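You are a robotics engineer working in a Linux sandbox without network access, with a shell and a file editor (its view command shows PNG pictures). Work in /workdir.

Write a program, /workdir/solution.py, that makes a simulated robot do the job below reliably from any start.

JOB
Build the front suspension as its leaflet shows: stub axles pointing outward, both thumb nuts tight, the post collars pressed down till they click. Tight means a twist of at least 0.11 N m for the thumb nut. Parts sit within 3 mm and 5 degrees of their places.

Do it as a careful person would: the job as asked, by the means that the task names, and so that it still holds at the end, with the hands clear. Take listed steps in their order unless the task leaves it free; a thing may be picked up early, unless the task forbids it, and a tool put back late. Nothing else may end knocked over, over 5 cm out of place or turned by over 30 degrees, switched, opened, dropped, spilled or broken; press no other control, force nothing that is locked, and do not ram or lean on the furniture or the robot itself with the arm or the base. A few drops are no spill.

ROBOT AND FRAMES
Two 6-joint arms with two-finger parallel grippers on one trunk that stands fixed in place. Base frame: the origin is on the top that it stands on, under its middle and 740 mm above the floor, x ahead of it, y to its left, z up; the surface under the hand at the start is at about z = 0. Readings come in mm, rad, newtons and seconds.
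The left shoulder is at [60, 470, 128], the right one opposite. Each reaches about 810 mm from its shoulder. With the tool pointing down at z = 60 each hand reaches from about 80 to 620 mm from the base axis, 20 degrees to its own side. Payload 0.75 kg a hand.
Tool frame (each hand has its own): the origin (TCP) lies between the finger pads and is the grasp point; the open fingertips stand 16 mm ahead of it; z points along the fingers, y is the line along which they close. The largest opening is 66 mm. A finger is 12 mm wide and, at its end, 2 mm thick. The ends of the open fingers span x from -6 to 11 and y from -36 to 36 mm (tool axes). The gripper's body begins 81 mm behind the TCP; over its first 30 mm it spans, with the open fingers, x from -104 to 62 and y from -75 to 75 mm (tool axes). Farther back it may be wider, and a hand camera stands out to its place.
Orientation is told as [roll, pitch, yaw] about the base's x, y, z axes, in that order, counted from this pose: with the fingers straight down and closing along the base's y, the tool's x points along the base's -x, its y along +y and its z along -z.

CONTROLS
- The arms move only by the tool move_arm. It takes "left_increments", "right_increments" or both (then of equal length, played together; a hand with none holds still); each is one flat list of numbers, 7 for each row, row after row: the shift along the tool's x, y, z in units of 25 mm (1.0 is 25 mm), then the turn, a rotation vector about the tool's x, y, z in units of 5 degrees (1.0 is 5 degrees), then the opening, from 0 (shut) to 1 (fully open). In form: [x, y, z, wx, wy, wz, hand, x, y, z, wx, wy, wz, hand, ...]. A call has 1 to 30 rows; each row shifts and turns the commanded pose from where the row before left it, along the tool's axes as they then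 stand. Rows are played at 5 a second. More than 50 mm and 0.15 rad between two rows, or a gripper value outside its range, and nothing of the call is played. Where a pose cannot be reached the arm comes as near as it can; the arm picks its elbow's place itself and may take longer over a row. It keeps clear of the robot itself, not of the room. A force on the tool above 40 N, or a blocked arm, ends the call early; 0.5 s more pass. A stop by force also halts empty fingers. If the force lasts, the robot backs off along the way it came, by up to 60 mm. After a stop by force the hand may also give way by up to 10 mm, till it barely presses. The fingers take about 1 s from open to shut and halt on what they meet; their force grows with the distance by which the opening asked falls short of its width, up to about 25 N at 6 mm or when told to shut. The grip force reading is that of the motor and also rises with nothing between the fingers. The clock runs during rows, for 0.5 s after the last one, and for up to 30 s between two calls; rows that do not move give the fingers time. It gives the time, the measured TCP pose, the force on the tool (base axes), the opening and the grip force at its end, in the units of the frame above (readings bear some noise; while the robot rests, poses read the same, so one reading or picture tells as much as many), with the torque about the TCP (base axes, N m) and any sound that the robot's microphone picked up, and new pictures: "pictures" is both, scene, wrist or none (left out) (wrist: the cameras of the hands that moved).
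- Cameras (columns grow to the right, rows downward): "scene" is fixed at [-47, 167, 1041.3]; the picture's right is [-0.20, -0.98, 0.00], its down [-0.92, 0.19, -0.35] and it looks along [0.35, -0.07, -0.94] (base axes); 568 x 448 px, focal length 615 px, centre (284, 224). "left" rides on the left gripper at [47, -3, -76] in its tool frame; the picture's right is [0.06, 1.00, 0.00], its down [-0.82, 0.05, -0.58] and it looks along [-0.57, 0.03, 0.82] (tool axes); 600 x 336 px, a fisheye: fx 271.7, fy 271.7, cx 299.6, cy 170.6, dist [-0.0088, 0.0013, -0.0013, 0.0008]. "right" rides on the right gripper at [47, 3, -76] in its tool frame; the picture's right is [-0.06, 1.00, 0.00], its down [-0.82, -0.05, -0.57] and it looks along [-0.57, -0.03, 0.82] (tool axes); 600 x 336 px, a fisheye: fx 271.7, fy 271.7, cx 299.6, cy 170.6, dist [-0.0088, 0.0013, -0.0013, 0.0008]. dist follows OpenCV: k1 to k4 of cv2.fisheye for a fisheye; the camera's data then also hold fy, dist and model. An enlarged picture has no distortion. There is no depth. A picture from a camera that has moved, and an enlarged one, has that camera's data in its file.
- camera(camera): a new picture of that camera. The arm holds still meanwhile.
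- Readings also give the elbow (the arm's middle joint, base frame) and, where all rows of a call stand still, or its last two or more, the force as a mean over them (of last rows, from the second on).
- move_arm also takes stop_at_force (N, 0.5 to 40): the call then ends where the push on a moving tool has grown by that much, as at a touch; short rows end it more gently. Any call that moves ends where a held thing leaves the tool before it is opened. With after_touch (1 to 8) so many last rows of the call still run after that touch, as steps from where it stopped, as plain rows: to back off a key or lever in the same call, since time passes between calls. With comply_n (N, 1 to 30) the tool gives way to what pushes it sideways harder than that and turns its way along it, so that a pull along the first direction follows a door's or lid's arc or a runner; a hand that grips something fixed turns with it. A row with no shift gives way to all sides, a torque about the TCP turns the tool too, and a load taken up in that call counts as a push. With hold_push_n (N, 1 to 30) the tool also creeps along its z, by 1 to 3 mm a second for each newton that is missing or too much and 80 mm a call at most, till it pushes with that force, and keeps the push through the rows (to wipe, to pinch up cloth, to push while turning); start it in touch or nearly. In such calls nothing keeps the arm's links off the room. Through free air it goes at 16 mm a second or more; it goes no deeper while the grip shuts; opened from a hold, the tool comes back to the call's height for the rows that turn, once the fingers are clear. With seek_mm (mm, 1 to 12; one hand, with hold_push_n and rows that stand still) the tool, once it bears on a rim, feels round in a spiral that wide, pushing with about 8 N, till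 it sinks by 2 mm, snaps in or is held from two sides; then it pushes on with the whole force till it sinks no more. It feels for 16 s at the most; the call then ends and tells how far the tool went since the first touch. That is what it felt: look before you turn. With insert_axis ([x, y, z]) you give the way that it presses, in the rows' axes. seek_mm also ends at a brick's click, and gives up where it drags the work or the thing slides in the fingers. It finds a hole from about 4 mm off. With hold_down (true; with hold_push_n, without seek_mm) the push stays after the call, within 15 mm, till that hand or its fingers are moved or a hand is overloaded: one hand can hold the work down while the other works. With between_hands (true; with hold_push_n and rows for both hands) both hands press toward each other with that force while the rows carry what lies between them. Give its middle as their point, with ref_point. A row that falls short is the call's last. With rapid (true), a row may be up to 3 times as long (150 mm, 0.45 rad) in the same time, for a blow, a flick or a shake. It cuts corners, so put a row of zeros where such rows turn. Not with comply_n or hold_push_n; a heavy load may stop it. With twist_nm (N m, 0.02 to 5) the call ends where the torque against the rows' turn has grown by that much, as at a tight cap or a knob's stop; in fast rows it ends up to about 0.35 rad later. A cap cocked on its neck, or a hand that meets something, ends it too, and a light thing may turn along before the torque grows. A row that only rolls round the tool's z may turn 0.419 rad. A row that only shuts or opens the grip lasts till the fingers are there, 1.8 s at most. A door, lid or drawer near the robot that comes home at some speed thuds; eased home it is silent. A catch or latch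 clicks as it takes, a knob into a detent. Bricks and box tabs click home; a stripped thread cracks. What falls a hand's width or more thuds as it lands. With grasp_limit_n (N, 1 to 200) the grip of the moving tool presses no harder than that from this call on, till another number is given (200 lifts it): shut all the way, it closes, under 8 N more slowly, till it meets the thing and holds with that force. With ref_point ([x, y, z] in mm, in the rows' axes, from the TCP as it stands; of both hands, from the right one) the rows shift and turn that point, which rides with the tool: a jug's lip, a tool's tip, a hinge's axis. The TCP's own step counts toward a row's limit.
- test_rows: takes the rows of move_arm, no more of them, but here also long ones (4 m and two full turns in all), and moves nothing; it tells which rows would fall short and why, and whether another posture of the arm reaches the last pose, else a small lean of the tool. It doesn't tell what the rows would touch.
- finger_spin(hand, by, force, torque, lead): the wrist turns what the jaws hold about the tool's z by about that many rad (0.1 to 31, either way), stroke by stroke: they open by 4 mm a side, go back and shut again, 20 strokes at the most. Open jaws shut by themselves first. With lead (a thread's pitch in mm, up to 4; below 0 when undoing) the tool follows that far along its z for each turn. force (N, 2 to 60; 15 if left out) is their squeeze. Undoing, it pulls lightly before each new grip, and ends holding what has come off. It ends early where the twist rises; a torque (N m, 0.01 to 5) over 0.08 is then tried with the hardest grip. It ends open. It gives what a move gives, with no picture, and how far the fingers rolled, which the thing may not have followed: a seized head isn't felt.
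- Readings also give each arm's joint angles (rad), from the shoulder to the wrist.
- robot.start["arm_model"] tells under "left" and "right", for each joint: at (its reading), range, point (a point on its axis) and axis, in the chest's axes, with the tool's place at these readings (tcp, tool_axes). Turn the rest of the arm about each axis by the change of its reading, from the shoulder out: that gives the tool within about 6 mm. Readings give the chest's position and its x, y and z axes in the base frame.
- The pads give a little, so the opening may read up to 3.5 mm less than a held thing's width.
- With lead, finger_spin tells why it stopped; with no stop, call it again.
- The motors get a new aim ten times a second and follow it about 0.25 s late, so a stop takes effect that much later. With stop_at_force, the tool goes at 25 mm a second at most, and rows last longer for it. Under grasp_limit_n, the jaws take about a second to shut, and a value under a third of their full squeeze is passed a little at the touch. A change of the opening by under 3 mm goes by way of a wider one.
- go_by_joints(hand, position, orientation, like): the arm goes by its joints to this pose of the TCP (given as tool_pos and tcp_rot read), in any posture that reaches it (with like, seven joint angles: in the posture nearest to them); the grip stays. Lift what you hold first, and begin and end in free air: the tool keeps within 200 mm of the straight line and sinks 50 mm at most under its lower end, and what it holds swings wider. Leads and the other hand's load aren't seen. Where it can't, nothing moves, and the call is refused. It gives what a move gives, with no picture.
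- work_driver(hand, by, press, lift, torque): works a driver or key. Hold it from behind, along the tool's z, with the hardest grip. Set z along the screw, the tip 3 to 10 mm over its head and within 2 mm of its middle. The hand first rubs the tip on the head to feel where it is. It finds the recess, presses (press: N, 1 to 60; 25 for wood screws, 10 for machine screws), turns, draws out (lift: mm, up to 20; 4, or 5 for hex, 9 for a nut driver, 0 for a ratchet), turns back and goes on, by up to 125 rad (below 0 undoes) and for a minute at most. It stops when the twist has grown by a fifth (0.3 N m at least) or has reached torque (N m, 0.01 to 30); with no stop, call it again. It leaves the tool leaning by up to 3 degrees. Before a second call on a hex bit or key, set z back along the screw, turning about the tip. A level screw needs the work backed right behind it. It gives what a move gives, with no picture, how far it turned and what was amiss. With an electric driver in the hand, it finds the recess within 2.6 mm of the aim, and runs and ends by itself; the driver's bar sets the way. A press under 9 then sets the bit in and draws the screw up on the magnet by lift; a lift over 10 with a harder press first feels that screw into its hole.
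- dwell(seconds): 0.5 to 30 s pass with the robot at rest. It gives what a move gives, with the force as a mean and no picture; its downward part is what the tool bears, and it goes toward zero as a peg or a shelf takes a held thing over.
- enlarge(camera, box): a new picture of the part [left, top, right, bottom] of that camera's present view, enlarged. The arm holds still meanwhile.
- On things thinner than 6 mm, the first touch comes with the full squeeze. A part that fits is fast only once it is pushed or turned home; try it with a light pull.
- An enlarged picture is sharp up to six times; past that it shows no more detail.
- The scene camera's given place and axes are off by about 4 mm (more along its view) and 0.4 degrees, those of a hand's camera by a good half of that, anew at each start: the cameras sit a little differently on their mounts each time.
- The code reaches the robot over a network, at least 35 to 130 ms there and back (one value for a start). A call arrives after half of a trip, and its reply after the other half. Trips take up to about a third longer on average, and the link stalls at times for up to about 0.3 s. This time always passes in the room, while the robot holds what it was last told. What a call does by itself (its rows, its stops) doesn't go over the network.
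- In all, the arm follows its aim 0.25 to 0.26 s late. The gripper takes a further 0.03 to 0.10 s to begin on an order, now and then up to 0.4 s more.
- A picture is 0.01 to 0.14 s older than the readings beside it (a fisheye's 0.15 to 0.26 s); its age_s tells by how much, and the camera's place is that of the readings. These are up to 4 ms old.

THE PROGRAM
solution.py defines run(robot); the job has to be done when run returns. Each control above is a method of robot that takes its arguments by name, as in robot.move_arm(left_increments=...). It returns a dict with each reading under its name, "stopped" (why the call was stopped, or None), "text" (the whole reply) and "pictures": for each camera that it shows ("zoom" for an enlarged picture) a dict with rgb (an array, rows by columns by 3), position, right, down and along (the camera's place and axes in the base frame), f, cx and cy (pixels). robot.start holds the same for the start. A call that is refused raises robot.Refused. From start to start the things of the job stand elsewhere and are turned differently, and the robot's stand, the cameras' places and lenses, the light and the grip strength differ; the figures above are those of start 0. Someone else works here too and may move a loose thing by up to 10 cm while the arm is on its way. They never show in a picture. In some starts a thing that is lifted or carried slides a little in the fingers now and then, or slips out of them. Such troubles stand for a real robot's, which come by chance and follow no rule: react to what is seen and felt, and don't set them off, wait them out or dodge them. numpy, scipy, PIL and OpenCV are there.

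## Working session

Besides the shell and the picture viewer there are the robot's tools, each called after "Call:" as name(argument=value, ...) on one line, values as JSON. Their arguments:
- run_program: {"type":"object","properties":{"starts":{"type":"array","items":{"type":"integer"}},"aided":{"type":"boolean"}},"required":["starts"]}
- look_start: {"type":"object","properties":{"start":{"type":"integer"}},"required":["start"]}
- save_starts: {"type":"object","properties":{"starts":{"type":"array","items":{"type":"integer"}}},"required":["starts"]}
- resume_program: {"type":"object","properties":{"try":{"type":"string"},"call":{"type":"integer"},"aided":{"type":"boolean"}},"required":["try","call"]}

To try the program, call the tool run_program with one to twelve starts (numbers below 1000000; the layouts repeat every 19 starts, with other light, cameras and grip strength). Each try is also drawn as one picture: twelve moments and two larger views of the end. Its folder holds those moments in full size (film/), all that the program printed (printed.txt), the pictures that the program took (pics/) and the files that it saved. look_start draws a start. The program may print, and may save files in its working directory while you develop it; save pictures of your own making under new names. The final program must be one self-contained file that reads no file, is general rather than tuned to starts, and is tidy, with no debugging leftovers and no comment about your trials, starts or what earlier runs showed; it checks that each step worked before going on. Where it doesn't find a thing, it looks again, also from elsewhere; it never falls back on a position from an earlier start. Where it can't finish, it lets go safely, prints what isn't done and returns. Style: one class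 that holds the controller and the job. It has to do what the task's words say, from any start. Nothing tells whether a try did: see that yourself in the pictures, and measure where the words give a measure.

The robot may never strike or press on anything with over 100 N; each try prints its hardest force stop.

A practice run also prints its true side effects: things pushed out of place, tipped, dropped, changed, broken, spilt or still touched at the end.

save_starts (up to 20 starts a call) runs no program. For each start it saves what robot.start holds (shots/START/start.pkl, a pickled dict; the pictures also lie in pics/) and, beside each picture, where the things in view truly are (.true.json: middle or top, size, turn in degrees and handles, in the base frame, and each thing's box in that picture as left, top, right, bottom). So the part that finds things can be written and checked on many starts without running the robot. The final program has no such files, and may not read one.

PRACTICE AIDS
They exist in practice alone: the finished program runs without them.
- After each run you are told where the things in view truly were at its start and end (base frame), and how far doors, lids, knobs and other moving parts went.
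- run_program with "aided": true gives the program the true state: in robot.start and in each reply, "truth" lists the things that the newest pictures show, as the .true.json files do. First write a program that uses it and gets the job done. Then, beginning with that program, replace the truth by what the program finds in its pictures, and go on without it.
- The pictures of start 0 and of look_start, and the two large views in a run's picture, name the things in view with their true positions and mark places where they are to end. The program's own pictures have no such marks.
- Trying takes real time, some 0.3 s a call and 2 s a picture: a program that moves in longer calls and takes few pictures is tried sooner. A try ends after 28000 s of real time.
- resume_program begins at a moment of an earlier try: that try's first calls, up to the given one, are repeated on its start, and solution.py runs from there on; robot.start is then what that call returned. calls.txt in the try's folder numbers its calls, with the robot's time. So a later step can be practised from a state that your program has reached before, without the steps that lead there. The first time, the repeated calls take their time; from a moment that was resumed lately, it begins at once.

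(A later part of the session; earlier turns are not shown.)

```bash
cd /workdir && cat src/c_view.py src/d_arm.py
```

```text
# ---------------------------------------------------------------- finding shapes in pictures

def view_of(picture):
    """An enlarged picture with its colour gradients."""
    smooth = cv2.GaussianBlur(picture["rgb"].astype(np.float32), (0, 0), 0.8)
    level = np.sqrt((cv2.blur(smooth.mean(2), (5, 5)) + 25) / 125)[..., None]
    dx = cv2.Sobel(smooth, cv2.CV_32F, 1, 0, scale=1 / 8) / level
    dy = cv2.Sobel(smooth, cv2.CV_32F, 0, 1, scale=1 / 8) / level
    return Record(smooth=smooth, dx=dx, dy=dy, grain=max(0.35, float(np.median(np.sqrt((dx ** 2).mean(2))))),
                  f=picture["f"], centre=np.array([picture["cx"], picture["cy"]]) - 0.5,
                  size=np.array(smooth.shape[1::-1]), maps={})


def project(view, points):
    return view.f * points[..., :2] / np.maximum(points[..., 2:], 1e-3) + view.centre


def rays(view, pixels):
    pixels = np.asarray(pixels, float)
    return np.concatenate([(pixels - view.centre) / view.f, np.ones(pixels.shape[:-1] + (1,))], -1)


def visible(view, points, others=(), margin=3):
    """Which of the points (camera frame) lie in the picture with none of the other shapes before them."""
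    pixels = project(view, points)
    keep = ((pixels > margin) & (pixels < view.size - 1 - margin)).all(-1) & (points[:, 2] > 10)
    for shape, place in others:
        index = np.flatnonzero(keep)
        keep[index[hidden_by(shape, place, points[index])]] = False
    return keep


def trace(view, shape, place, others=(), margin=3):
    """The visible edge samples: indices, pixels, normals in the picture, weights."""
    seen, contour = edges_of(shape, inv(place)[:3, 3])
    points = apply(place, shape.point[seen])
    keep = visible(view, points, others, margin)
    seen, contour, points = seen[keep], contour[keep], points[keep]
    pixels = project(view, points)
    step = project(view, points + 0.1 * shape.tangent[seen] @ place[:3, :3].T) - pixels
    length = np.minimum(1, norm(step, axis=1) * points[:, 2] / view.f * 12)
    return seen, pixels, unit(step)[:, ::-1] * [1, -1], shape.weight[seen] * length * np.where(contour, 1, 0.7)


def peaks(view, pixels, normals, reach):
    """Offsets and strengths of the clearest edges that cross each normal."""
    steps = np.arange(-reach - 1, reach + 2)
    along = normals[:, ::-1] * [1, -1]
    gx = gy = 0
    for side in (-1.5, 0, 1.5):
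        grid = ((pixels + side * along)[:, None] + steps[:, None] * normals[:, None]).astype(np.float32)
        gx = gx + cv2.remap(view.dx, grid, None, cv2.INTER_LINEAR) / 3
        gy = gy + cv2.remap(view.dy, grid, None, cv2.INTER_LINEAR) / 3
    nx, ny = normals.astype(np.float32).T[..., None, None]
    across, askew = (np.sqrt(np.einsum("ijk,ijk->ij", g, g) / 3) for g in (gx * nx + gy * ny, gx * ny - gy * nx))
    before, here, after = across[:, :-2], across[:, 1:-1], across[:, 2:]
    floor = cv2.morphologyEx(across, cv2.MORPH_OPEN, np.ones((1, 11)))
    strength = np.where((here >= before) & (here > after), here - (1.2 * askew + floor)[:, 1:-1], 0).clip(0)
    offset = steps[1:-1] + 0.5 * (before - after) / np.minimum(before - 2 * here + after, -1e-6)
    best = np.argsort(-strength, 1)[:, :5]
    strength = np.take_along_axis(strength, best, 1) ** 2
    return np.take_along_axis(offset, best, 1), strength / (strength + (2.5 * view.grain) ** 2)


def slopes(view, shape, place, seen, normals):
    """How far each sample moves along its normal for a twist of the shape in its own frame."""
    points = apply(place, shape.point[seen])
    rate = np.c_[normals, -(normals * points[:, :2]).sum(1) / points[:, 2]] * view.f / points[:, 2:]
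    rate = rate @ place[:3, :3]
    return np.c_[rate, np.cross(shape.point[seen], rate)]


def refine(view, shape, place, prior, others=(), reaches=(10, 5, 4), anchor=None):
    """Draws the shape on to the picture's edges while the prior holds it near the anchor.

    Gives its place in the camera's frame, the information on it, the share of its edges found and their amount.
    """
    anchor = place if anchor is None else anchor
    for reach in reaches:
        seen, pixels, normals, weight = trace(view, shape, place, others)
        if len(seen) < 12:
            return Record(place=anchor, information=prior, quality=0.0, count=0.0)
        offset, strength = peaks(view, pixels, normals, reach)
        slope = slopes(view, shape, place, seen, normals)
        away, step = twist_of(inv(anchor) @ place), np.zeros(6)
        for sigma in np.geomspace(reach / 2.2, max(0.8, reach / 5), 6):
            miss = offset - (slope @ step)[:, None]
            belief = strength * np.exp(-0.5 * (miss / sigma) ** 2)
            total = belief.sum(1)
            trust = weight * total / (total + 0.25) / (2.5 * sigma) ** 2
            information = prior + slope.T @ (slope * trust[:, None])
            pull = slope.T @ (trust * (belief * miss).sum(1) / (total + 1e-9))
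            step += np.linalg.solve(information, pull - prior @ (away + step))
        place = place @ twist(step)
    return Record(place=place, information=information, quality=float(weight @ belief.max(1) / weight.sum()),
                  count=weight.sum())


def sharp_edges(view):
    """How clearly each pixel lies on a sharp edge (0 to 1), and twice the direction of that edge's normal."""
    if "sharp" not in view.maps:
        xx, yy, xy = (cv2.GaussianBlur((a * b).mean(2), (0, 0), 1.0)
                      for a, b in ((view.dx, view.dx), (view.dy, view.dy), (view.dx, view.dy)))
        strength = np.sqrt(np.sqrt((xx - yy) ** 2 + 4 * xy ** 2))
        strength = cv2.morphologyEx(strength, cv2.MORPH_TOPHAT, np.ones((9, 9))) ** 2
        view.maps["sharp"] = strength / (strength + (2.5 * view.grain) ** 2), np.arctan2(2 * xy, xx - yy)
    return view.maps["sharp"]


def edge_maps(view, shrink, pad):
    """Coarse maps of how near a sharp edge of each of twelve directions is."""
    if (shrink, pad) not in view.maps:
        strength, direction = sharp_edges(view)
        maps = []
        for k in range(12):
            layer = strength * np.exp(6 * (np.cos(direction - k * np.pi / 6) - 1)).astype(np.float32)
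            layer = cv2.dilate(layer, np.ones((shrink, shrink)), anchor=(0, 0))[::shrink, ::shrink]
            maps.append(np.pad(cv2.GaussianBlur(layer, (0, 0), 0.7), pad, constant_values=0.15))
        view.maps[shrink, pad] = np.array(maps)
    return view.maps[shrink, pad]


def slide(view, shape, place, others=(), reach=40, shrink=3):
    """Shifts the shape across the line of sight to where its edges match best; gives the score and the place."""
    _, pixels, normals, weight = trace(view, shape, place, others, margin=-reach // 2)
    if len(pixels) < 12:
        return 0.0, place
    total = np.cumsum(weight)
    pick = np.searchsorted(total, (np.arange(160) + 0.5) / 160 * total[-1])
    span = int(np.ceil(reach / shrink))
    pad = 32 * (span // 16 + 1) + 2
    layer = np.round(np.arctan2(normals[pick, 1], normals[pick, 0]) * 12 / np.pi).astype(int) % 12
    column, row = (np.floor((pixels[pick] + 0.5) / shrink).astype(int) + pad - span).T
    windows = np.lib.stride_tricks.sliding_window_view(edge_maps(view, shrink, pad), (2 * span + 1,) * 2, (1, 2))
    score = windows[layer, row, column].mean(0)
    down, right = np.unravel_index(score.argmax(), score.shape)
    shift = np.array([right - span, down - span, 0]) * shrink / view.f * apply(place, shape.middle)[2]
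    return float(score.max()), shifted(place, shift)


def grounded(camera, place, height=0.0):
    """The place (camera frame) moved along the line of sight till it is at this height."""
    eye, spot = camera[:3, 3], apply(camera, place[:3, 3])
    return shifted(place, place[:3, 3] * (height - spot[2]) / (spot[2] - eye[2]))


def hunt(view, camera, shape, guesses, prior, reach, tries=2):
    """The best fit of a shape that stands near one of the guesses (base frame); reach is in mm."""
    back = inv(camera)
    scale = view.f / apply(back, guesses[0][:3, 3])[2]
    shrink = int(np.clip(np.round(scale * shape.radius / 25), 2, 8))
    found = sorted((slide(view, shape, back @ guess, view.fingers, int(reach * scale), shrink) for guess in guesses),
                   key=lambda item: -item[0])
    reaches = [size for size in (24, 16, 10, 7) if size < 3.3 * shrink] + [5, 4]
    return max((refine(view, shape, grounded(camera, place, guesses[0][2, 3]), prior, view.fingers, reaches)
                for _, place in found[:tries]), key=lambda fit: fit.quality)


def patches(view, camera, others):
    """The groups of sharp edges on the free table, each as its points (camera frame)."""
    step = 3
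    grid = np.stack(np.meshgrid(*(np.arange(1, size, step) for size in view.size)), -1)
    lines = rays(view, grid.reshape(-1, 2))
    points = lines * ((4 - camera[2, 3]) / np.minimum(lines @ camera[2, :3], -0.1))[:, None]
    free = cv2.erode(visible(view, points, others, 0).reshape(grid.shape[:2]).astype(np.uint8), np.ones((3, 3)))
    sharp = (cv2.dilate(sharp_edges(view)[0], np.ones((step, step)))[1::step, 1::step] > 0.55) * free
    labels = cv2.connectedComponents(cv2.dilate(sharp, np.ones((3, 3))))[1] * sharp
    counts = np.bincount(labels.ravel())
    return [points[labels.ravel() == k] for k in range(1, len(counts)) if counts[k] > 10]


def tint_of(view, shape, place):
    """Logarithms of the red and blue to green, and of the brightness, of a shape's top against the table round it."""
    def colour(points):
        pixels = project(view, apply(place, points)).astype(np.float32)[None]
        return np.log(np.median(cv2.remap(view.smooth, pixels, None, cv2.INTER_LINEAR,
                                          borderMode=cv2.BORDER_REPLICATE)[0], 0) + 8)
    red, green, blue = colour(shape.top) - colour(np.c_[circle(shape.radius + 9, *shape.middle[:2]), np.zeros(24)])
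    return np.array([red - green, blue - green, (red + green + blue) / 3])


# ---------------------------------------------------------------- an arm's geometry

JOINTS = [0, 1, 3, 4, 5, 6]
STRETCHED = rad(26)
ERROR_SIGMA = np.r_[rad([0.9, 0.2, 0.15, 2.5, 2.5, 2.5]), [2.0] * 3, rad([0.18] * 3), [2.2] * 3, rad([0.25] * 2)]
ERRORS = len(ERROR_SIGMA)
UNKNOWN_SIGMA = np.r_[ERROR_SIGMA, ERROR_SIGMA, 100, 100, 1]


def tool_pose(reply, side):
    return pose(reply[side + "_tool_pos"], Rotation.from_euler("xyz", reply[side + "_tcp_rot"]).as_matrix() @ DOWN)


def arm_of(start, side):
    """An arm as its model tells it. Its error holds joint offsets and shifts of the camera and the foot."""
    model, picture = start["arm_model"][side], start["pictures"][side]
    chest = np.array(start["chest position"])
    home = pose(chest + model["tcp"], Rotation.from_matrix(np.array(model["tool_axes"]).T).as_matrix())
    axes = Rotation.from_matrix(np.array([picture[name] for name in ("right", "down", "along")]).T).as_matrix()
    zero = np.array(model["at"])[JOINTS]
    limits = np.array(model["range"])[JOINTS] + [0.04, -0.04]
    limits[2, 0] = STRETCHED
    return Record(side=side, zero=zero, home=home, limits=limits, axes=unit(np.array(model["axis"])[JOINTS]),
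                  points=np.array(model["point"])[JOINTS] + chest, error=np.zeros(ERRORS),
                  mount=inv(tool_pose(start, side)) @ pose(picture["position"], axes),
                  lens=(picture["f"], np.array([picture["cx"], picture["cy"]]), picture["rgb"].shape[1::-1]),
                  q=zero.copy(), command=zero.copy(), aim=home, opening=1.0, width=OPEN, held=None, grip=None,
                  band=np.array([[-3, -8, -16, -5, -2, -4], [3, 28, 0, 2, 9, 4]]) / 1000)


def chain(arm, q):
    """The tool's pose, and each joint's axis and a point on it."""
    rotation, shift = np.eye(3), np.zeros(3)
    axes, points = np.empty((6, 3)), np.empty((6, 3))
    for k in range(6):
        axes[k], points[k] = rotation @ arm.axes[k], rotation @ arm.points[k] + shift
        rotation = rotation @ turn(arm.axes[k] * (q[k] - arm.zero[k]))
        shift = points[k] - rotation @ arm.points[k]
    return pose(shift, rotation) @ arm.home, axes, points


def rates(axes, points, at):
    """The shift of a point and the turn for a unit step of each joint."""
    lever = at - points
    return np.vstack([(axes[:, [1, 2, 0]] * lever[:, [2, 0, 1]] - axes[:, [2, 0, 1]] * lever[:, [1, 2, 0]]).T, axes.T])


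def miss_of(goal, now):
    return np.concatenate([goal[:3, 3] - now[:3, 3], turn_of(goal[:3, :3] @ now[:3, :3].T)])


def solve(arm, goal, q):
    """The joint angles near q at which the model gives this pose; None if there are none."""
    for _ in range(25):
        tool, axes, points = chain(arm, q)
        step = np.linalg.solve(rates(axes, points, tool[:3, 3]), miss_of(goal, tool))
        q = q + step * min(1.0, 0.5 / (np.abs(step).max() + 1e-12))
        if np.abs(step).max() < 1e-4:
            return q
    return None


def true_foot(arm):
    return shifted(turned(np.eye(4), np.r_[arm.error[15:], 0], arm.points[1]), arm.error[12:15])


def true_tool(arm, q):
    return true_foot(arm) @ chain(arm, q + arm.error[:6])[0]


def true_mount(arm):
    return arm.mount @ twist(arm.error[6:12])


def reach(arm, goal, near=None, strict=True):
    """The joint readings at which the tool truly has this pose; None where it is out of reach."""
    goal = inv(true_foot(arm)) @ goal
    wrist = goal[:3, 3] - 200 * goal[:3, 2] - arm.points[1]
    if strict and (norm(wrist) > 604 or norm(wrist[:2]) < 130):
        return None
    if near is None:
        sense = np.sign(arm.axes[0, 2])
        waist, elbow = sense * np.arctan2(wrist[1], wrist[0]), 2 * np.arccos(norm(wrist) / 606) + 0.2
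        shoulder = np.arctan2(norm(wrist[:2]), wrist[2]) - elbow / 2 - 0.1
        roll = wrap(waist - sense * (yaw_of(goal) + np.pi))
        near = np.array([waist, shoulder, elbow, 0, np.pi - shoulder - elbow, roll])
    q = solve(arm, goal, near)
    if q is None:
        return None if strict else near
    q = wrap(q - arm.error[:6])
    inside = ((q > arm.limits[:, 0]) & (q < arm.limits[:, 1])).all() and q[4] > 0.25
    return q if not strict or inside and elbow_room(q) > 0 else None


def elbow_room(q):
    """How far the upper arm's back stays within the side of the arm's foot, where a wall may stand."""
    back = 20 * np.cos(q[1]) - 320 * np.sin(q[1])
    return FOOT_RADIUS - 3 - back * np.sin(q[0]) - 45 * abs(np.cos(q[0]))


def camera_rates(arm, q):
    """The camera's true pose, and its twist in the base frame for a unit of each of the arm's errors."""
    tool, axes, points = chain(arm, q + arm.error[:6])
    camera = true_foot(arm) @ tool @ true_mount(arm)
    joints = adjoint(true_foot(arm)) @ rates(axes, points, np.zeros(3))
    return camera, np.hstack([joints, adjoint(camera), adjoint(pose(arm.points[1]))[:, :5]])


def hand_pose(position, yaw, pitch=0.0, roll=0.0):
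    """A tool pointing down, turned about the vertical, then about its own y and x."""
    return pose(position, turn(Z * yaw) @ DOWN @ turn(Y * pitch) @ turn(X * roll))


def holds_of(kind, lean):
    """The ways to hold a part with the tool leaning by so many degrees about the line along which it closes."""
    for rank, (across, width, x, tips) in enumerate(kind.grasps):
        for flip, pitch in product((0, 180)[:1 + (kind.likeness == 360)], rad(sorted({lean, -lean}))):
            tool = hand_pose((0, 0, 0), rad(across - 90 + flip), pitch)
            tool = shifted(tool, np.array([x, 0, tips + 6 * abs(np.sin(pitch))]) - apply(tool, TIPS))
            yield Record(kind=kind, tool=tool, width=width, cost=2 * rank, clear=min(kind.height, 36) - tips + 4)
```

```bash
cd /workdir && cat src/e_ctl.py
```

```text
# ---------------------------------------------------------------- the controller and the job

LEANS = (0, 8, 16, 25, 35)
SURVEY_FRAME = (180, 0, 420, 240)
LEAFLET_SIDES = (0, -635)
THREAD = 4.5
STROKE = 2.1
TIGHT = 0.12
PINCH = np.array([0.0, 0.0, 12.5])
STANDING = spread(20, 20, 0.8, 0.3, 0.3, 20)


class SuspensionBuilder:
    """Calibrates both arms on the chassis, finds the parts and fits them in the leaflet's order."""

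    def __init__(self, robot):
        self.robot = robot
        self.arms = [arm_of(robot.start, side) for side in ("left", "right")]
        self.reply = robot.start
        self.chassis = None
        self.leaflets = []
        self.strays = []
        self.clicks = 0
        self.left_undone = []
        self.sightings = []
        self.covariance = np.diag(UNKNOWN_SIGMA ** 2)
        self.steps = leaflet_steps()
        self.parts = [Record(kind=step.kind, place=None, fitted=False) for step in self.steps]
        self.active = None

    # ------------------------------------------------------------ moving

    def call(self, control, **arguments):
        self.reply = getattr(self.robot, control)(**arguments)
        self.clicks += any(line.startswith("heard") and ("snap" in line or "click" in line)
                           for line in self.reply["text"].splitlines())
        for arm in self.arms:
            angles = np.array(self.reply[arm.side + "_joint angles"])[JOINTS]
            q = solve(arm, tool_pose(self.reply, arm.side), angles)
            arm.q = q if q is not None and np.abs(q - angles).max() < 0.05 else angles
            arm.width = self.reply[arm.side + "_grip_width"]
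        return self.reply

    def play(self, arm, commands, **options):
        """Plays one row for each set of joint angles; tells whether all of them were played as given."""
        for first in range(0, len(commands), 30):
            rows = []
            for arm.command in commands[first:first + 30]:
                aim = chain(arm, arm.command)[0]
                step = twist_of(inv(arm.aim) @ aim)
                rows += [*step[:3] / 25, *step[3:] / rad(5), arm.opening]
                arm.aim = aim
            reply = self.call("move_arm", **{arm.side + "_increments": [float(v) for v in rows]}, **options)
            stopped = reply["stopped"] or "out of reach" in reply["text"]
            if stopped:
                arm.command, arm.aim = arm.q.copy(), chain(arm, arm.q)[0]
            if arm.held and (arm.width < 4 or "left the tool" in str(stopped)):
                raise LookupError(f"the {arm.held.kind.name} slipped out of the hand")
            if stopped:
                return False
        return True

    def glide(self, arm, waypoints, speed=40.0, rest=0, free=True, **options):
        """Leads the joints through the waypoints, each command ahead by its joint's friction.

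        Where the arm comes to rest in free air, it learns that friction.
        """
        way = np.array([arm.q, *(waypoints or [arm.q])])
        steps = [twist_of(inv(chain(arm, a)[0]) @ chain(arm, b)[0]) for a, b in zip(way, way[1:])]
        lengths = [max(norm(step[:3]) / speed, norm(step[3:]) / 0.125, np.abs(b - a).max() / 0.125, 1e-3)
                   for step, a, b in zip(steps, way, way[1:])]
        marks = np.r_[0, np.cumsum(lengths)]
        count = int(np.ceil(marks[-1] + 1))
        pace = np.r_[0.5, np.ones(count - 2), 0.5]
        path = np.array([np.interp(np.cumsum(pace) / pace.sum() * marks[-1], marks, column) for column in way.T]).T
        commands, lag, before = [], arm.q - arm.command, arm.q
        for q in path:
            lag = np.clip(lag - 4 * (q - before), *arm.band)
            commands.append(q - lag)
            before = q
        played = self.play(arm, self.split(arm, commands) + commands[-1:] * rest, **options)
        if played and rest and free:
            at_edge = np.abs(arm.band - lag) < 1e-9
            arm.band += np.clip(arm.q - path[-1], -0.01, 0.01) * (0.25 + 0.35 * at_edge) * at_edge.any(0)
            arm.band[1] = np.maximum(arm.band[1], arm.band[0] + 0.002)
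        return played

    def guide(self, arm, goal, **options):
        """Leads the tool along a straight line to its true pose."""
        start, way, q = true_tool(arm, arm.q), [], arm.q
        miss = miss_of(goal, start)
        for share in np.linspace(0, 1, int(norm(miss[:3]) / 12) + 2)[1:]:
            q = reach(arm, pose(start[:3, 3] + share * miss[:3], turn(share * miss[3:]) @ start[:3, :3]), q, strict=False)
            way.append(q)
        return self.glide(arm, way, **options)

    def steer(self, arm, goal, points, across, along, tries=5, free=True):
        """Corrects the tool's pose by the readings till these points of its frame are that near to their places."""
        for attempt in range(tries + 1):
            miss = apply(goal, points) - apply(true_tool(arm, arm.q), points)
            if norm(miss[:, :2], axis=1).max() < across and abs(miss[:, 2].mean()) < along:
                return True
            if attempt < tries:
                self.guide(arm, goal, speed=8, rest=2, free=free)
        return False

    def split(self, arm, commands):
        """The commands, with more between those that lie too far apart for one row."""
        out, before = [], arm.command
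        for command in commands:
            step = twist_of(inv(chain(arm, before)[0]) @ chain(arm, command)[0])
            count = int(max(norm(step[:3]) / 48, norm(step[3:]) / 0.145)) + 1
            out += list(np.linspace(before, command, count + 1)[1:])
            before = command
        return out

    def set_opening(self, arm, width):
        arm.opening = float(np.clip(width / OPEN, 0, 1))
        self.play(arm, [arm.command])

    def ease(self, arm):
        """Sets the commands amid the joints' friction, so that the arm stays put while its hand rolls."""
        self.play(arm, [np.r_[(arm.q - arm.band.mean(0))[:5], arm.command[5]]] * 2)

    def roll(self, arm, angle, pace=0.14, **options):
        """Turns the last joint alone to this angle; tells whether a rising twist stopped it."""
        count = int(np.ceil(abs(angle - arm.command[5]) / pace))
        self.play(arm, list(np.linspace(arm.command, np.r_[arm.command[:5], angle], count + 1)[1:]), **options)
        return "torque" in str(self.reply["stopped"])

    # ------------------------------------------------------------ keeping clear

    def furniture(self):
        return [(TRUNK, np.eye(4))] + [(FOOT, pose(arm.points[1] * [1, 1, 0])) for arm in self.arms] + self.leaflets

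    def clutter(self, skip=None):
        """Points on the chassis and on the parts that lie about."""
        clouds = [apply(part.place, part.kind.shape.cloud) for part in self.parts
                  if part is not skip and part.place is not None and all(part is not arm.held for arm in self.arms)]
        if self.chassis is not None:
            clouds.append(apply(self.chassis, CHASSIS.cloud))
        return np.concatenate(clouds + [np.zeros((1, 3))])

    def room(self, tool, width, clutter, load=()):
        """The least distance of the hand and its load from the clutter, the furniture and the walls."""
        shapes = [(PALM, tool), *fingers_at(tool, width), *load]
        least = 50.0
        for shape, place in shapes:
            near = clutter[norm(clutter - apply(place, shape.middle), axis=1) < shape.radius + 20]
            if len(near):
                least = min(least, distance(shape, place, near).min())
        palm = apply(tool, PALM.point)
        least = min(least, self.arms[0].points[1, 1] + FOOT_RADIUS - np.abs(palm[:, 1]).max(), palm[:, 2].min() - 5)
        hand = np.concatenate([palm] + [apply(place, shape.corners) for shape, place in shapes[1:3]])
        for shape, place in self.furniture():
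            least = min(least, distance(shape, place, hand).min())
        return least

    def load_of(self, arm, tool):
        return [(arm.held.kind.shape, tool @ arm.grip)] if arm.held else []

    def raised(self, arm, q, height):
        """Waypoints from q straight up, or up and toward mid reach, till hand and load are above this height."""
        tool = true_tool(arm, q)
        lowest = min(apply(place, shape.corners)[:, 2].min()
                     for shape, place in fingers_at(tool, arm.width) + self.load_of(arm, tool))
        inward = (arm.points[1] - tool[:3, 3]) * [1, 1, 0]
        inward = unit(inward) * np.sign(norm(inward) - 400)
        way, pull = [], 0
        rise = max(0.0, height - lowest)
        for up in np.linspace(0, rise, int(np.ceil(rise / 25)) + 1)[1:]:
            while (found := reach(arm, shifted(tool, Z * up + inward * pull), q)) is None and pull < 150:
                pull += 4
            if found is not None:
                way.append(q := found)
        return way

    def travel(self, arm, goal, rest=0, width=None):
        """Goes to the joint angles by the lowest way that is clear."""
        clutter = self.clutter()
        arm.opening = arm.opening if width is None else width / OPEN
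        width = max(arm.width, arm.opening * OPEN)

        def room_at(q):
            tool = true_tool(arm, q)
            return min(self.room(tool, width, clutter, self.load_of(arm, tool)), tool[2, 3] - 8)

        best = None
        near = norm((true_tool(arm, goal) - true_tool(arm, arm.q))[:2, 3]) < 30
        for height in (-100, 30, 65, 115, 170, 230)[0 if near else 2:]:
            up, down = self.raised(arm, arm.q, height), self.raised(arm, goal, height)
            a, b = ([arm.q] + up)[-1], ([goal] + down)[-1]
            ends = min(room_at(arm.q) + 3 * len(up), room_at(goal) + 3 * len(down))
            count = int(np.abs(b - a) @ [20, 20, 20, 8, 8, 5]) + 2
            least = min(room_at(q) for q in np.linspace(a, b, count + 1))
            if best is None or least > best[0]:
                best = least, up + down[::-1] + [goal]
            if least >= min(14, ends - 0.5):
                break
        return self.glide(arm, best[1], rest=rest)

    def activate(self, arm):
        """Clears the table's middle for this arm."""
        if arm is not self.active:
            self.park(self.arms[arm is self.arms[0]])
            self.active = arm

    def park(self, arm):
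        side = np.sign(arm.points[1, 1])
        self.travel(arm, reach(arm, hand_pose((340, 390 * side, 200), side * -0.3)))

    # ------------------------------------------------------------ seeing

    def look(self, arm, points=None, frame=None):
        """An enlarged picture of the points, or of a square of the camera's view, with the arm at rest."""
        focal, centre, size = arm.lens
        if frame is None:
            local = apply(inv(true_tool(arm, arm.q) @ true_mount(arm)), points)
            off = np.arctan2(norm(local[:, :2], axis=1), local[:, 2])
            pixels = centre + focal * unit(local[:, :2]) * off[:, None]
            side = np.clip(np.ptp(pixels, axis=0).max() + 12, 70, 300)
            corner = np.clip((pixels.min(0) + pixels.max(0) - side) / 2, 0, np.array(size) - side)
            frame = (*corner, *corner + side)
        picture = self.robot.enlarge(camera=arm.side, box=[int(v) for v in frame])["pictures"]["zoom"]
        view = view_of(picture)
        view.arm, view.q = arm, arm.q.copy()
        view.fingers = fingers_at(inv(true_mount(arm)), arm.width)
        return view

    @staticmethod
    def camera_of(view):
        return true_tool(view.arm, view.q) @ true_mount(view.arm)

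    def viewpoint(self, arm, target, span, yaw, pitch=0.0, roll=0.0, above=13.0):
        """Joint angles that show the target from this far, so many degrees above the picture's middle."""
        tool = hand_pose((0, 0, 0), yaw, pitch, roll)
        sight = apply(true_mount(arm), span * np.array([0, -np.sin(rad(above)), np.cos(rad(above))]))
        return reach(arm, shifted(tool, target - apply(tool, sight)))

    def overlook(self, arm, target, span, yaw=0.0):
        """Joint angles, well clear of everything, that show a spot on the table as steeply as may be; else None."""
        clutter = self.clutter()
        for pitch in rad([20, 10, 0, 30, -10]):
            q = self.viewpoint(arm, target, span, self.heading(arm, target) + yaw, pitch, above=12)
            if q is not None and self.room(true_tool(arm, q), OPEN, clutter) > 25:
                return q
        return None

    def heading(self, arm, target):
        return np.arctan2(*(target - arm.points[1])[1::-1])

    # ------------------------------------------------------------ calibrating

    def sighting_rates(self, arm, q):
        """Where the camera should see the chassis, and how that changes with the unknowns."""
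        camera, slope = camera_rates(arm, q)
        out = np.zeros((6, len(UNKNOWN_SIGMA)))
        first = ERRORS * (arm is self.arms[1])
        out[:, first:first + ERRORS] = -adjoint(inv(self.chassis)) @ slope
        out[[0, 1, 5], [-3, -2, -1]] = 1
        return inv(camera) @ self.chassis, out

    def add_sighting(self, view, fit):
        """Adjusts the arms' errors and the chassis's place to all the sightings of the chassis so far."""
        tool = adjoint(inv(fit.place) @ inv(true_mount(view.arm)))
        noise = np.linalg.inv(fit.information) + tool @ np.linalg.inv(spread(.2, .2, .2, .07, .07, .07)) @ tool.T
        self.sightings.append((view.arm, view.q, fit.place, np.linalg.inv(noise)))
        prior = 1 / UNKNOWN_SIGMA ** 2
        for attempt in range(4):
            information = np.diag(prior)
            pull = -prior * np.r_[self.arms[0].error, self.arms[1].error, 0, 0, 0]
            for arm, q, place, weight in self.sightings:
                expected, slope = self.sighting_rates(arm, q)
                miss = twist_of(inv(expected) @ place)
                trust = weight / (1 + miss @ weight @ miss / 30) if attempt > 1 else weight
                information += slope.T @ trust @ slope
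                pull += slope.T @ trust @ miss
            self.covariance = np.linalg.inv(information)
            step = self.covariance @ pull
            self.arms[0].error += step[:ERRORS]
            self.arms[1].error += step[ERRORS:-3]
            self.chassis = self.chassis @ pose((*step[-3:-1], 0), yaw=step[-1])

    def sight_chassis(self, view):
        """Finds the chassis near where it is expected and learns from it; tells whether it was found."""
        place, slope = self.sighting_rates(view.arm, view.q)
        doubt = slope @ self.covariance @ slope.T + np.linalg.inv(spread(.7, .7, .7, .25, .25, .25))
        blur = np.sqrt(np.trace(doubt[:2, :2])) * view.f / place[2, 3]
        start = slide(view, CHASSIS, place, view.fingers, int(min(3 * blur, 140)))[1] if blur > 8 else place
        fit = refine(view, CHASSIS, start, np.linalg.inv(doubt), view.fingers,
                     (30, 20, 14, 10, 7, 5, 4) if blur > 8 else (12, 7, 5, 4), anchor=place)
        fit = refine(view, CHASSIS, fit.place, spread(9, 9, 9, 5, 5, 5), view.fingers, (5, 4))
        if fit.quality > 0.55 and fit.count > 150:
            self.add_sighting(view, fit)
        return fit.quality > 0.55 and fit.count > 150

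    def find_chassis(self):
        """Searches the table for the chassis at any turn, from one place after another."""
        for arm, spot in ((0, (340, 50)), (1, (340, -50)), (0, (420, 200)), (1, (420, -200)), (1, (200, 0))):
            arm, target = self.arms[arm], np.array([*spot, 0.0])
            self.activate(arm)
            self.travel(arm, self.viewpoint(arm, target, 400, self.heading(arm, target), above=17), rest=3)
            view = self.look(arm, frame=(185, 0, 415, 230))
            guesses = [pose(target + [x, y, 0], yaw=yaw)
                       for x, y, yaw in product((0, -70, 70), (0, -70, 70), rad(np.arange(0, 360, 7.5)))]
            fit = hunt(view, self.camera_of(view), CHASSIS, guesses, spread(20, 20, 10, 3, 3, 6), 60, tries=8)
            if fit.quality > 0.5 and fit.count > 200:
                self.chassis = upright(self.camera_of(view) @ fit.place)
                self.add_sighting(view, fit)
                self.leaflets = [(LEAFLET_ZONE, pose(self.chassis[:3, 3] + (130, y, 0))) for y in LEAFLET_SIDES]
                return
        raise RuntimeError("the chassis was not found")

    def calibrate(self, arm):
        """Looks at the chassis from those poses that tell most about the arm's errors."""
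        self.activate(arm)
        target, clutter = apply(self.chassis, (-12, 0, 30)), self.clutter()
        choices = []
        for yaw, pitch, roll, span in product(rad([-135, -90, -45, 0, 45, 90, 135]), rad([-22, 0, 22]),
                                              rad([-22, 0, 22]), (210, 300)):
            q = self.viewpoint(arm, target, span, self.heading(arm, target) + yaw, pitch, roll)
            if q is not None and (tool := true_tool(arm, q))[2, 3] > 135 and self.room(tool, OPEN, clutter) > 25:
                slope = self.sighting_rates(arm, q)[1]
                blur = span / 200
                choices.append((q, slope.T @ spread(.3 * blur, .3 * blur, .4 * blur, .1, .1, .1) @ slope))
        found = 0
        while found < 6:
            if not choices:
                raise RuntimeError(f"the {arm.side} camera does not see the chassis clearly")
            gains = [np.linalg.slogdet(np.eye(len(information)) + self.covariance @ information)[1] - 0.7 * np.abs(q - arm.q).max()
                     for q, information in choices]
            self.travel(arm, choices.pop(int(np.argmax(gains)))[0], rest=3)
            found += self.sight_chassis(self.look(arm, apply(self.chassis, 1.15 * CHASSIS.corners)))


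    def sight_leaflet(self, arm, index):
        """Measures where a leaflet stands behind the chassis, by its lower left corner."""
        usual = pose(self.chassis[:3, 3] + (130, LEAFLET_SIDES[index], 0))
        for span, yaw in ((330, 0.0), (400, 0.0), (330, 0.6), (330, -0.6)):
            q = self.overlook(arm, apply(usual, (0, 170, 0)), span, yaw)
            if q is None:
                continue
            self.travel(arm, q, rest=3)
            view = self.look(arm, frame=SURVEY_FRAME)
            guesses = [usual @ pose((x, y, 0), yaw=rad(yaw))
                       for x, y, yaw in product((0, -15, 15), (0, -25, 25, -50, 50), range(-6, 7, 2))]
            fit = hunt(view, self.camera_of(view), LEAFLET, guesses, STANDING, 15, tries=6)
            self.note('leaflet', fit.quality, fit.count, twist_of(inv(usual) @ self.camera_of(view) @ fit.place) * [1, 1, 1, 57, 57, 57])
            if fit.quality > 0.6 and fit.count > 50:
                self.leaflets[index] = LEAFLET, upright(self.camera_of(view) @ fit.place)
                return
```

```bash
cd /workdir && cat src/f_find.py src/g_hold.py
```

```text
    # ------------------------------------------------------------ finding the parts

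    def fixtures(self, camera):
        """The chassis with its parts and the furniture, in a camera's frame."""
        built = [(part.kind.shape, part.place) for part in self.parts if part.fitted]
        return [(shape, inv(camera) @ place) for shape, place in [(CHASSIS, self.chassis), *built, *self.furniture()]]

    def outlooks(self, arm, span, yaw, cells):
        """Joint angles from which to look over the arm's side of the table, and the cells that each shows."""
        focal, centre, _ = arm.lens
        view = Record(f=focal * 0.93, centre=centre - SURVEY_FRAME[:2], size=np.array([240, 240]))
        fingers = fingers_at(inv(true_mount(arm)), OPEN)
        for x, y in product(range(30, 690, 85), range(10, 450, 85)):
            q = self.overlook(arm, np.array([x, y * np.sign(arm.points[1, 1]), 0.0]), span, yaw)
            if q is not None:
                back = inv(true_tool(arm, q) @ true_mount(arm))
                shown = [visible(view, apply(back, cells + [*corner, 0]), fingers) for corner in circle(40, count=5)]
                yield arm, q, np.all(shown, 0) & (norm(apply(back, cells), axis=1) < 1.3 * span)

    def survey(self, around=None):
        """Looks over the table, from one side after another, till no part is missing."""
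        cells = np.array([(x, y, 0.0) for x, y in product(range(-50, 620, 25), range(-400, 500, 25))])
        cells = cells[np.all([distance(shape, place, cells + Z * 3) > 10 for shape, place in self.fixtures(np.eye(4))], 0)]
        for span, yaw in ((370, 0.0), (300, 0.8), (300, -0.8)):
            worth = np.exp(-norm(cells - (self.chassis[:3, 3] if around is None else around), axis=1)
                           / (300 if around is None else 60))
            choices = [choice for arm in self.arms for choice in self.outlooks(arm, span, yaw, cells)]
            while any(part.place is None for part in self.parts):
                arm, q, shown = max(choices, key=lambda c: worth @ c[2] / (3 + np.abs(c[1] - c[0].q).max()
                                                                           + (c[0] is not self.active)))
                if np.count_nonzero(worth * shown) < 4:
                    break
                worth[shown] = 0
                self.activate(arm)
                self.travel(arm, q, rest=3, width=OPEN)
                self.take_stock(self.look(arm, frame=SURVEY_FRAME))
            else:
                return

    def take_stock(self, view):
        """Strikes out the parts that are gone from their places in this picture and enters those that are new."""
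        camera = self.camera_of(view)
        others = view.fingers + self.fixtures(camera)
        groups = patches(view, camera, others)

        def in_view(kind, place):
            return visible(view, apply(inv(camera) @ place, kind.shape.cloud), others).mean() > 0.9

        def strip_off(part):
            own = [hidden_by(part.kind.shape, inv(camera) @ part.place, points, 4) for points in groups]
            groups[:] = [points[~mine] for points, mine in zip(groups, own)]
            return sum(map(np.sum, own))

        for part in self.loose():
            if strip_off(part) < 4 and in_view(part.kind, part.place):
                part.place = None
        while groups := sorted((points for points in groups if len(points) > 10), key=len):
            points = apply(camera, groups.pop())
            middle, radius = cv2.minEnclosingCircle(points[:, :2].astype(np.float32))
            found = [(*self.recognise(view, kind, middle, radius), kind) for kind in KINDS
                     if 0.6 * kind.radius < radius < kind.radius + 0.6 * kind.height + 8]
            quality, place, kind = max(found, key=lambda item: item[0], default=(0, None, None))
            if quality and in_view(kind, place):
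                for part in [part for part in self.parts if part.kind is kind and part.place is None][:1]:
                    part.place = place
                    strip_off(part)
            elif radius > 25 and not quality:
                self.strays.append(points[::5])

    def recognise(self, view, kind, middle, radius):
        """How well a part of this kind, at any turn, explains the edges in this circle on the table, and its place."""
        camera = self.camera_of(view)
        guesses = [pose((*middle, 0), yaw=yaw) @ pose(-kind.middle) for yaw in rad(np.arange(0, kind.likeness or 1, 7.5))]
        fit = hunt(view, camera, kind.shape, guesses, STANDING, 6 + kind.height / 2 + max(0, radius - kind.radius))
        good = fit.quality > kind.clarity and looks_like(kind, tint_of(view, kind.shape, fit.place))
        return fit.quality * good, upright(camera @ fit.place)

    def loose(self):
        """The parts that are known to lie on the table."""
        return [part for part in self.parts if part.place is not None and not part.fitted
                and all(part is not arm.held for arm in self.arms)]

    # ------------------------------------------------------------ choosing how to hold a part

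    def strain(self, arm, tool, rise, width, clutter):
        """How awkward it is to come down by the rise to this pose with the fingers that far apart."""
        low = reach(arm, tool)
        high = None if low is None else reach(arm, shifted(tool, Z * rise), low)
        room = -9 if high is None else self.room(tool, width, clutter)
        if room < 0.8:
            return np.inf
        return max(0, 6 - room) / 2 + max(0, 0.8 - high[2]) * 4 + max(0, abs(low[5]) - 1.6) + tilt_of(tool @ pose(rotation=DOWN)) * 6

    def easiest(self, arm, hold, place, rise, clutter, slack):
        """The least strain, and the tool's pose, for holding a part so at any of its like turns at this place."""
        tools = [place @ spin @ hold.tool for spin in turns_of(hold.kind, 20)]
        return min(((self.strain(arm, tool, rise, hold.width + slack, clutter), tool) for tool in tools),
                   key=lambda item: item[0])

    def plan(self, part, step):
        """The first move of a part toward its seat: arm, hold, tool pose, and a stop on the table if it needs one."""
        kind, clutter = part.kind, self.clutter(skip=part)
        picks, fits = [], []
        for lean in LEANS:
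            for arm, hold in product(self.arms, holds_of(kind, lean)):
                cost, tool = self.easiest(arm, hold, part.place, hold.clear, clutter, 11)
                pick = Record(arm=arm, hold=hold, tool=tool, cost=cost + hold.cost, stop=None)
                fit = Record(arm=arm, hold=hold, cost=np.inf)
                if hold.cost == 0 and lean <= 16:
                    fit.cost = self.easiest(arm, hold, self.seat_of(step), step.entry + 6, clutter, 3)[0]
                picks.append(pick)
                fits.append(fit)
            pick, fit = min(zip(picks, fits), key=lambda pair: pair[0].cost + 2 * pair[1].cost)
            best = min(fit.cost for fit in fits)
            if pick.cost + 2 * fit.cost < 2.5 + lean / 2:
                break
        if pick.cost + 2 * fit.cost < min(pick.cost for pick in picks) + 2 * best + 6:
            return pick
        return self.plan_stop(part, clutter, sorted(picks, key=lambda pick: pick.cost)[:4],
                              [fit for fit in fits if fit.cost < best + 0.5])

    def plan_stop(self, part, clutter, picks, fits):
        """Finds a free place on the table where one of these picks can leave a part for one of these fits."""
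        kind, best = part.kind, None
        spots = [np.array([x, y, 0.0]) for x, y in product(range(130, 420, 20), range(-300, 301, 20))]
        taken = np.concatenate([clutter, *self.strays])
        spots = [spot for spot in spots if norm((taken - spot)[:, :2], axis=1).min() > kind.radius + 16
                 and all(distance(shape, place, spot[None]) > kind.radius + 16 for shape, place in self.furniture())]
        for pick, fit in product(picks, fits[:3]):
            def stretch(spot):
                return sum(max(abs(norm((spot - arm.points[1])[:2]) - 400), 60) ** 2 for arm in (pick.arm, fit.arm))
            for spot in sorted(spots, key=stretch)[:40:4] if pick.cost < np.inf else []:
                for yaw in rad(np.arange(0, kind.likeness or 1, 30)):
                    stop = pose(spot, yaw=yaw) @ pose(-kind.middle)
                    cost, tool = self.easiest(pick.arm, pick.hold, stop, pick.hold.clear, clutter, 8)
                    if cost < np.inf:
                        cost += pick.cost + self.easiest(fit.arm, fit.hold, stop, fit.hold.clear, clutter, 11)[0]
                    if cost < (best.total if best else np.inf):
                        best = Record(**{**vars(pick), "stop": tool @ inv(pick.hold.tool), "total": cost})
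                if best and best.total < 2 * picks[0].cost + fit.cost + 1.5:
                    return best
        return best

    def seat_of(self, step):
        return (step.base.part.place if step.base else self.chassis) @ step.seat
```

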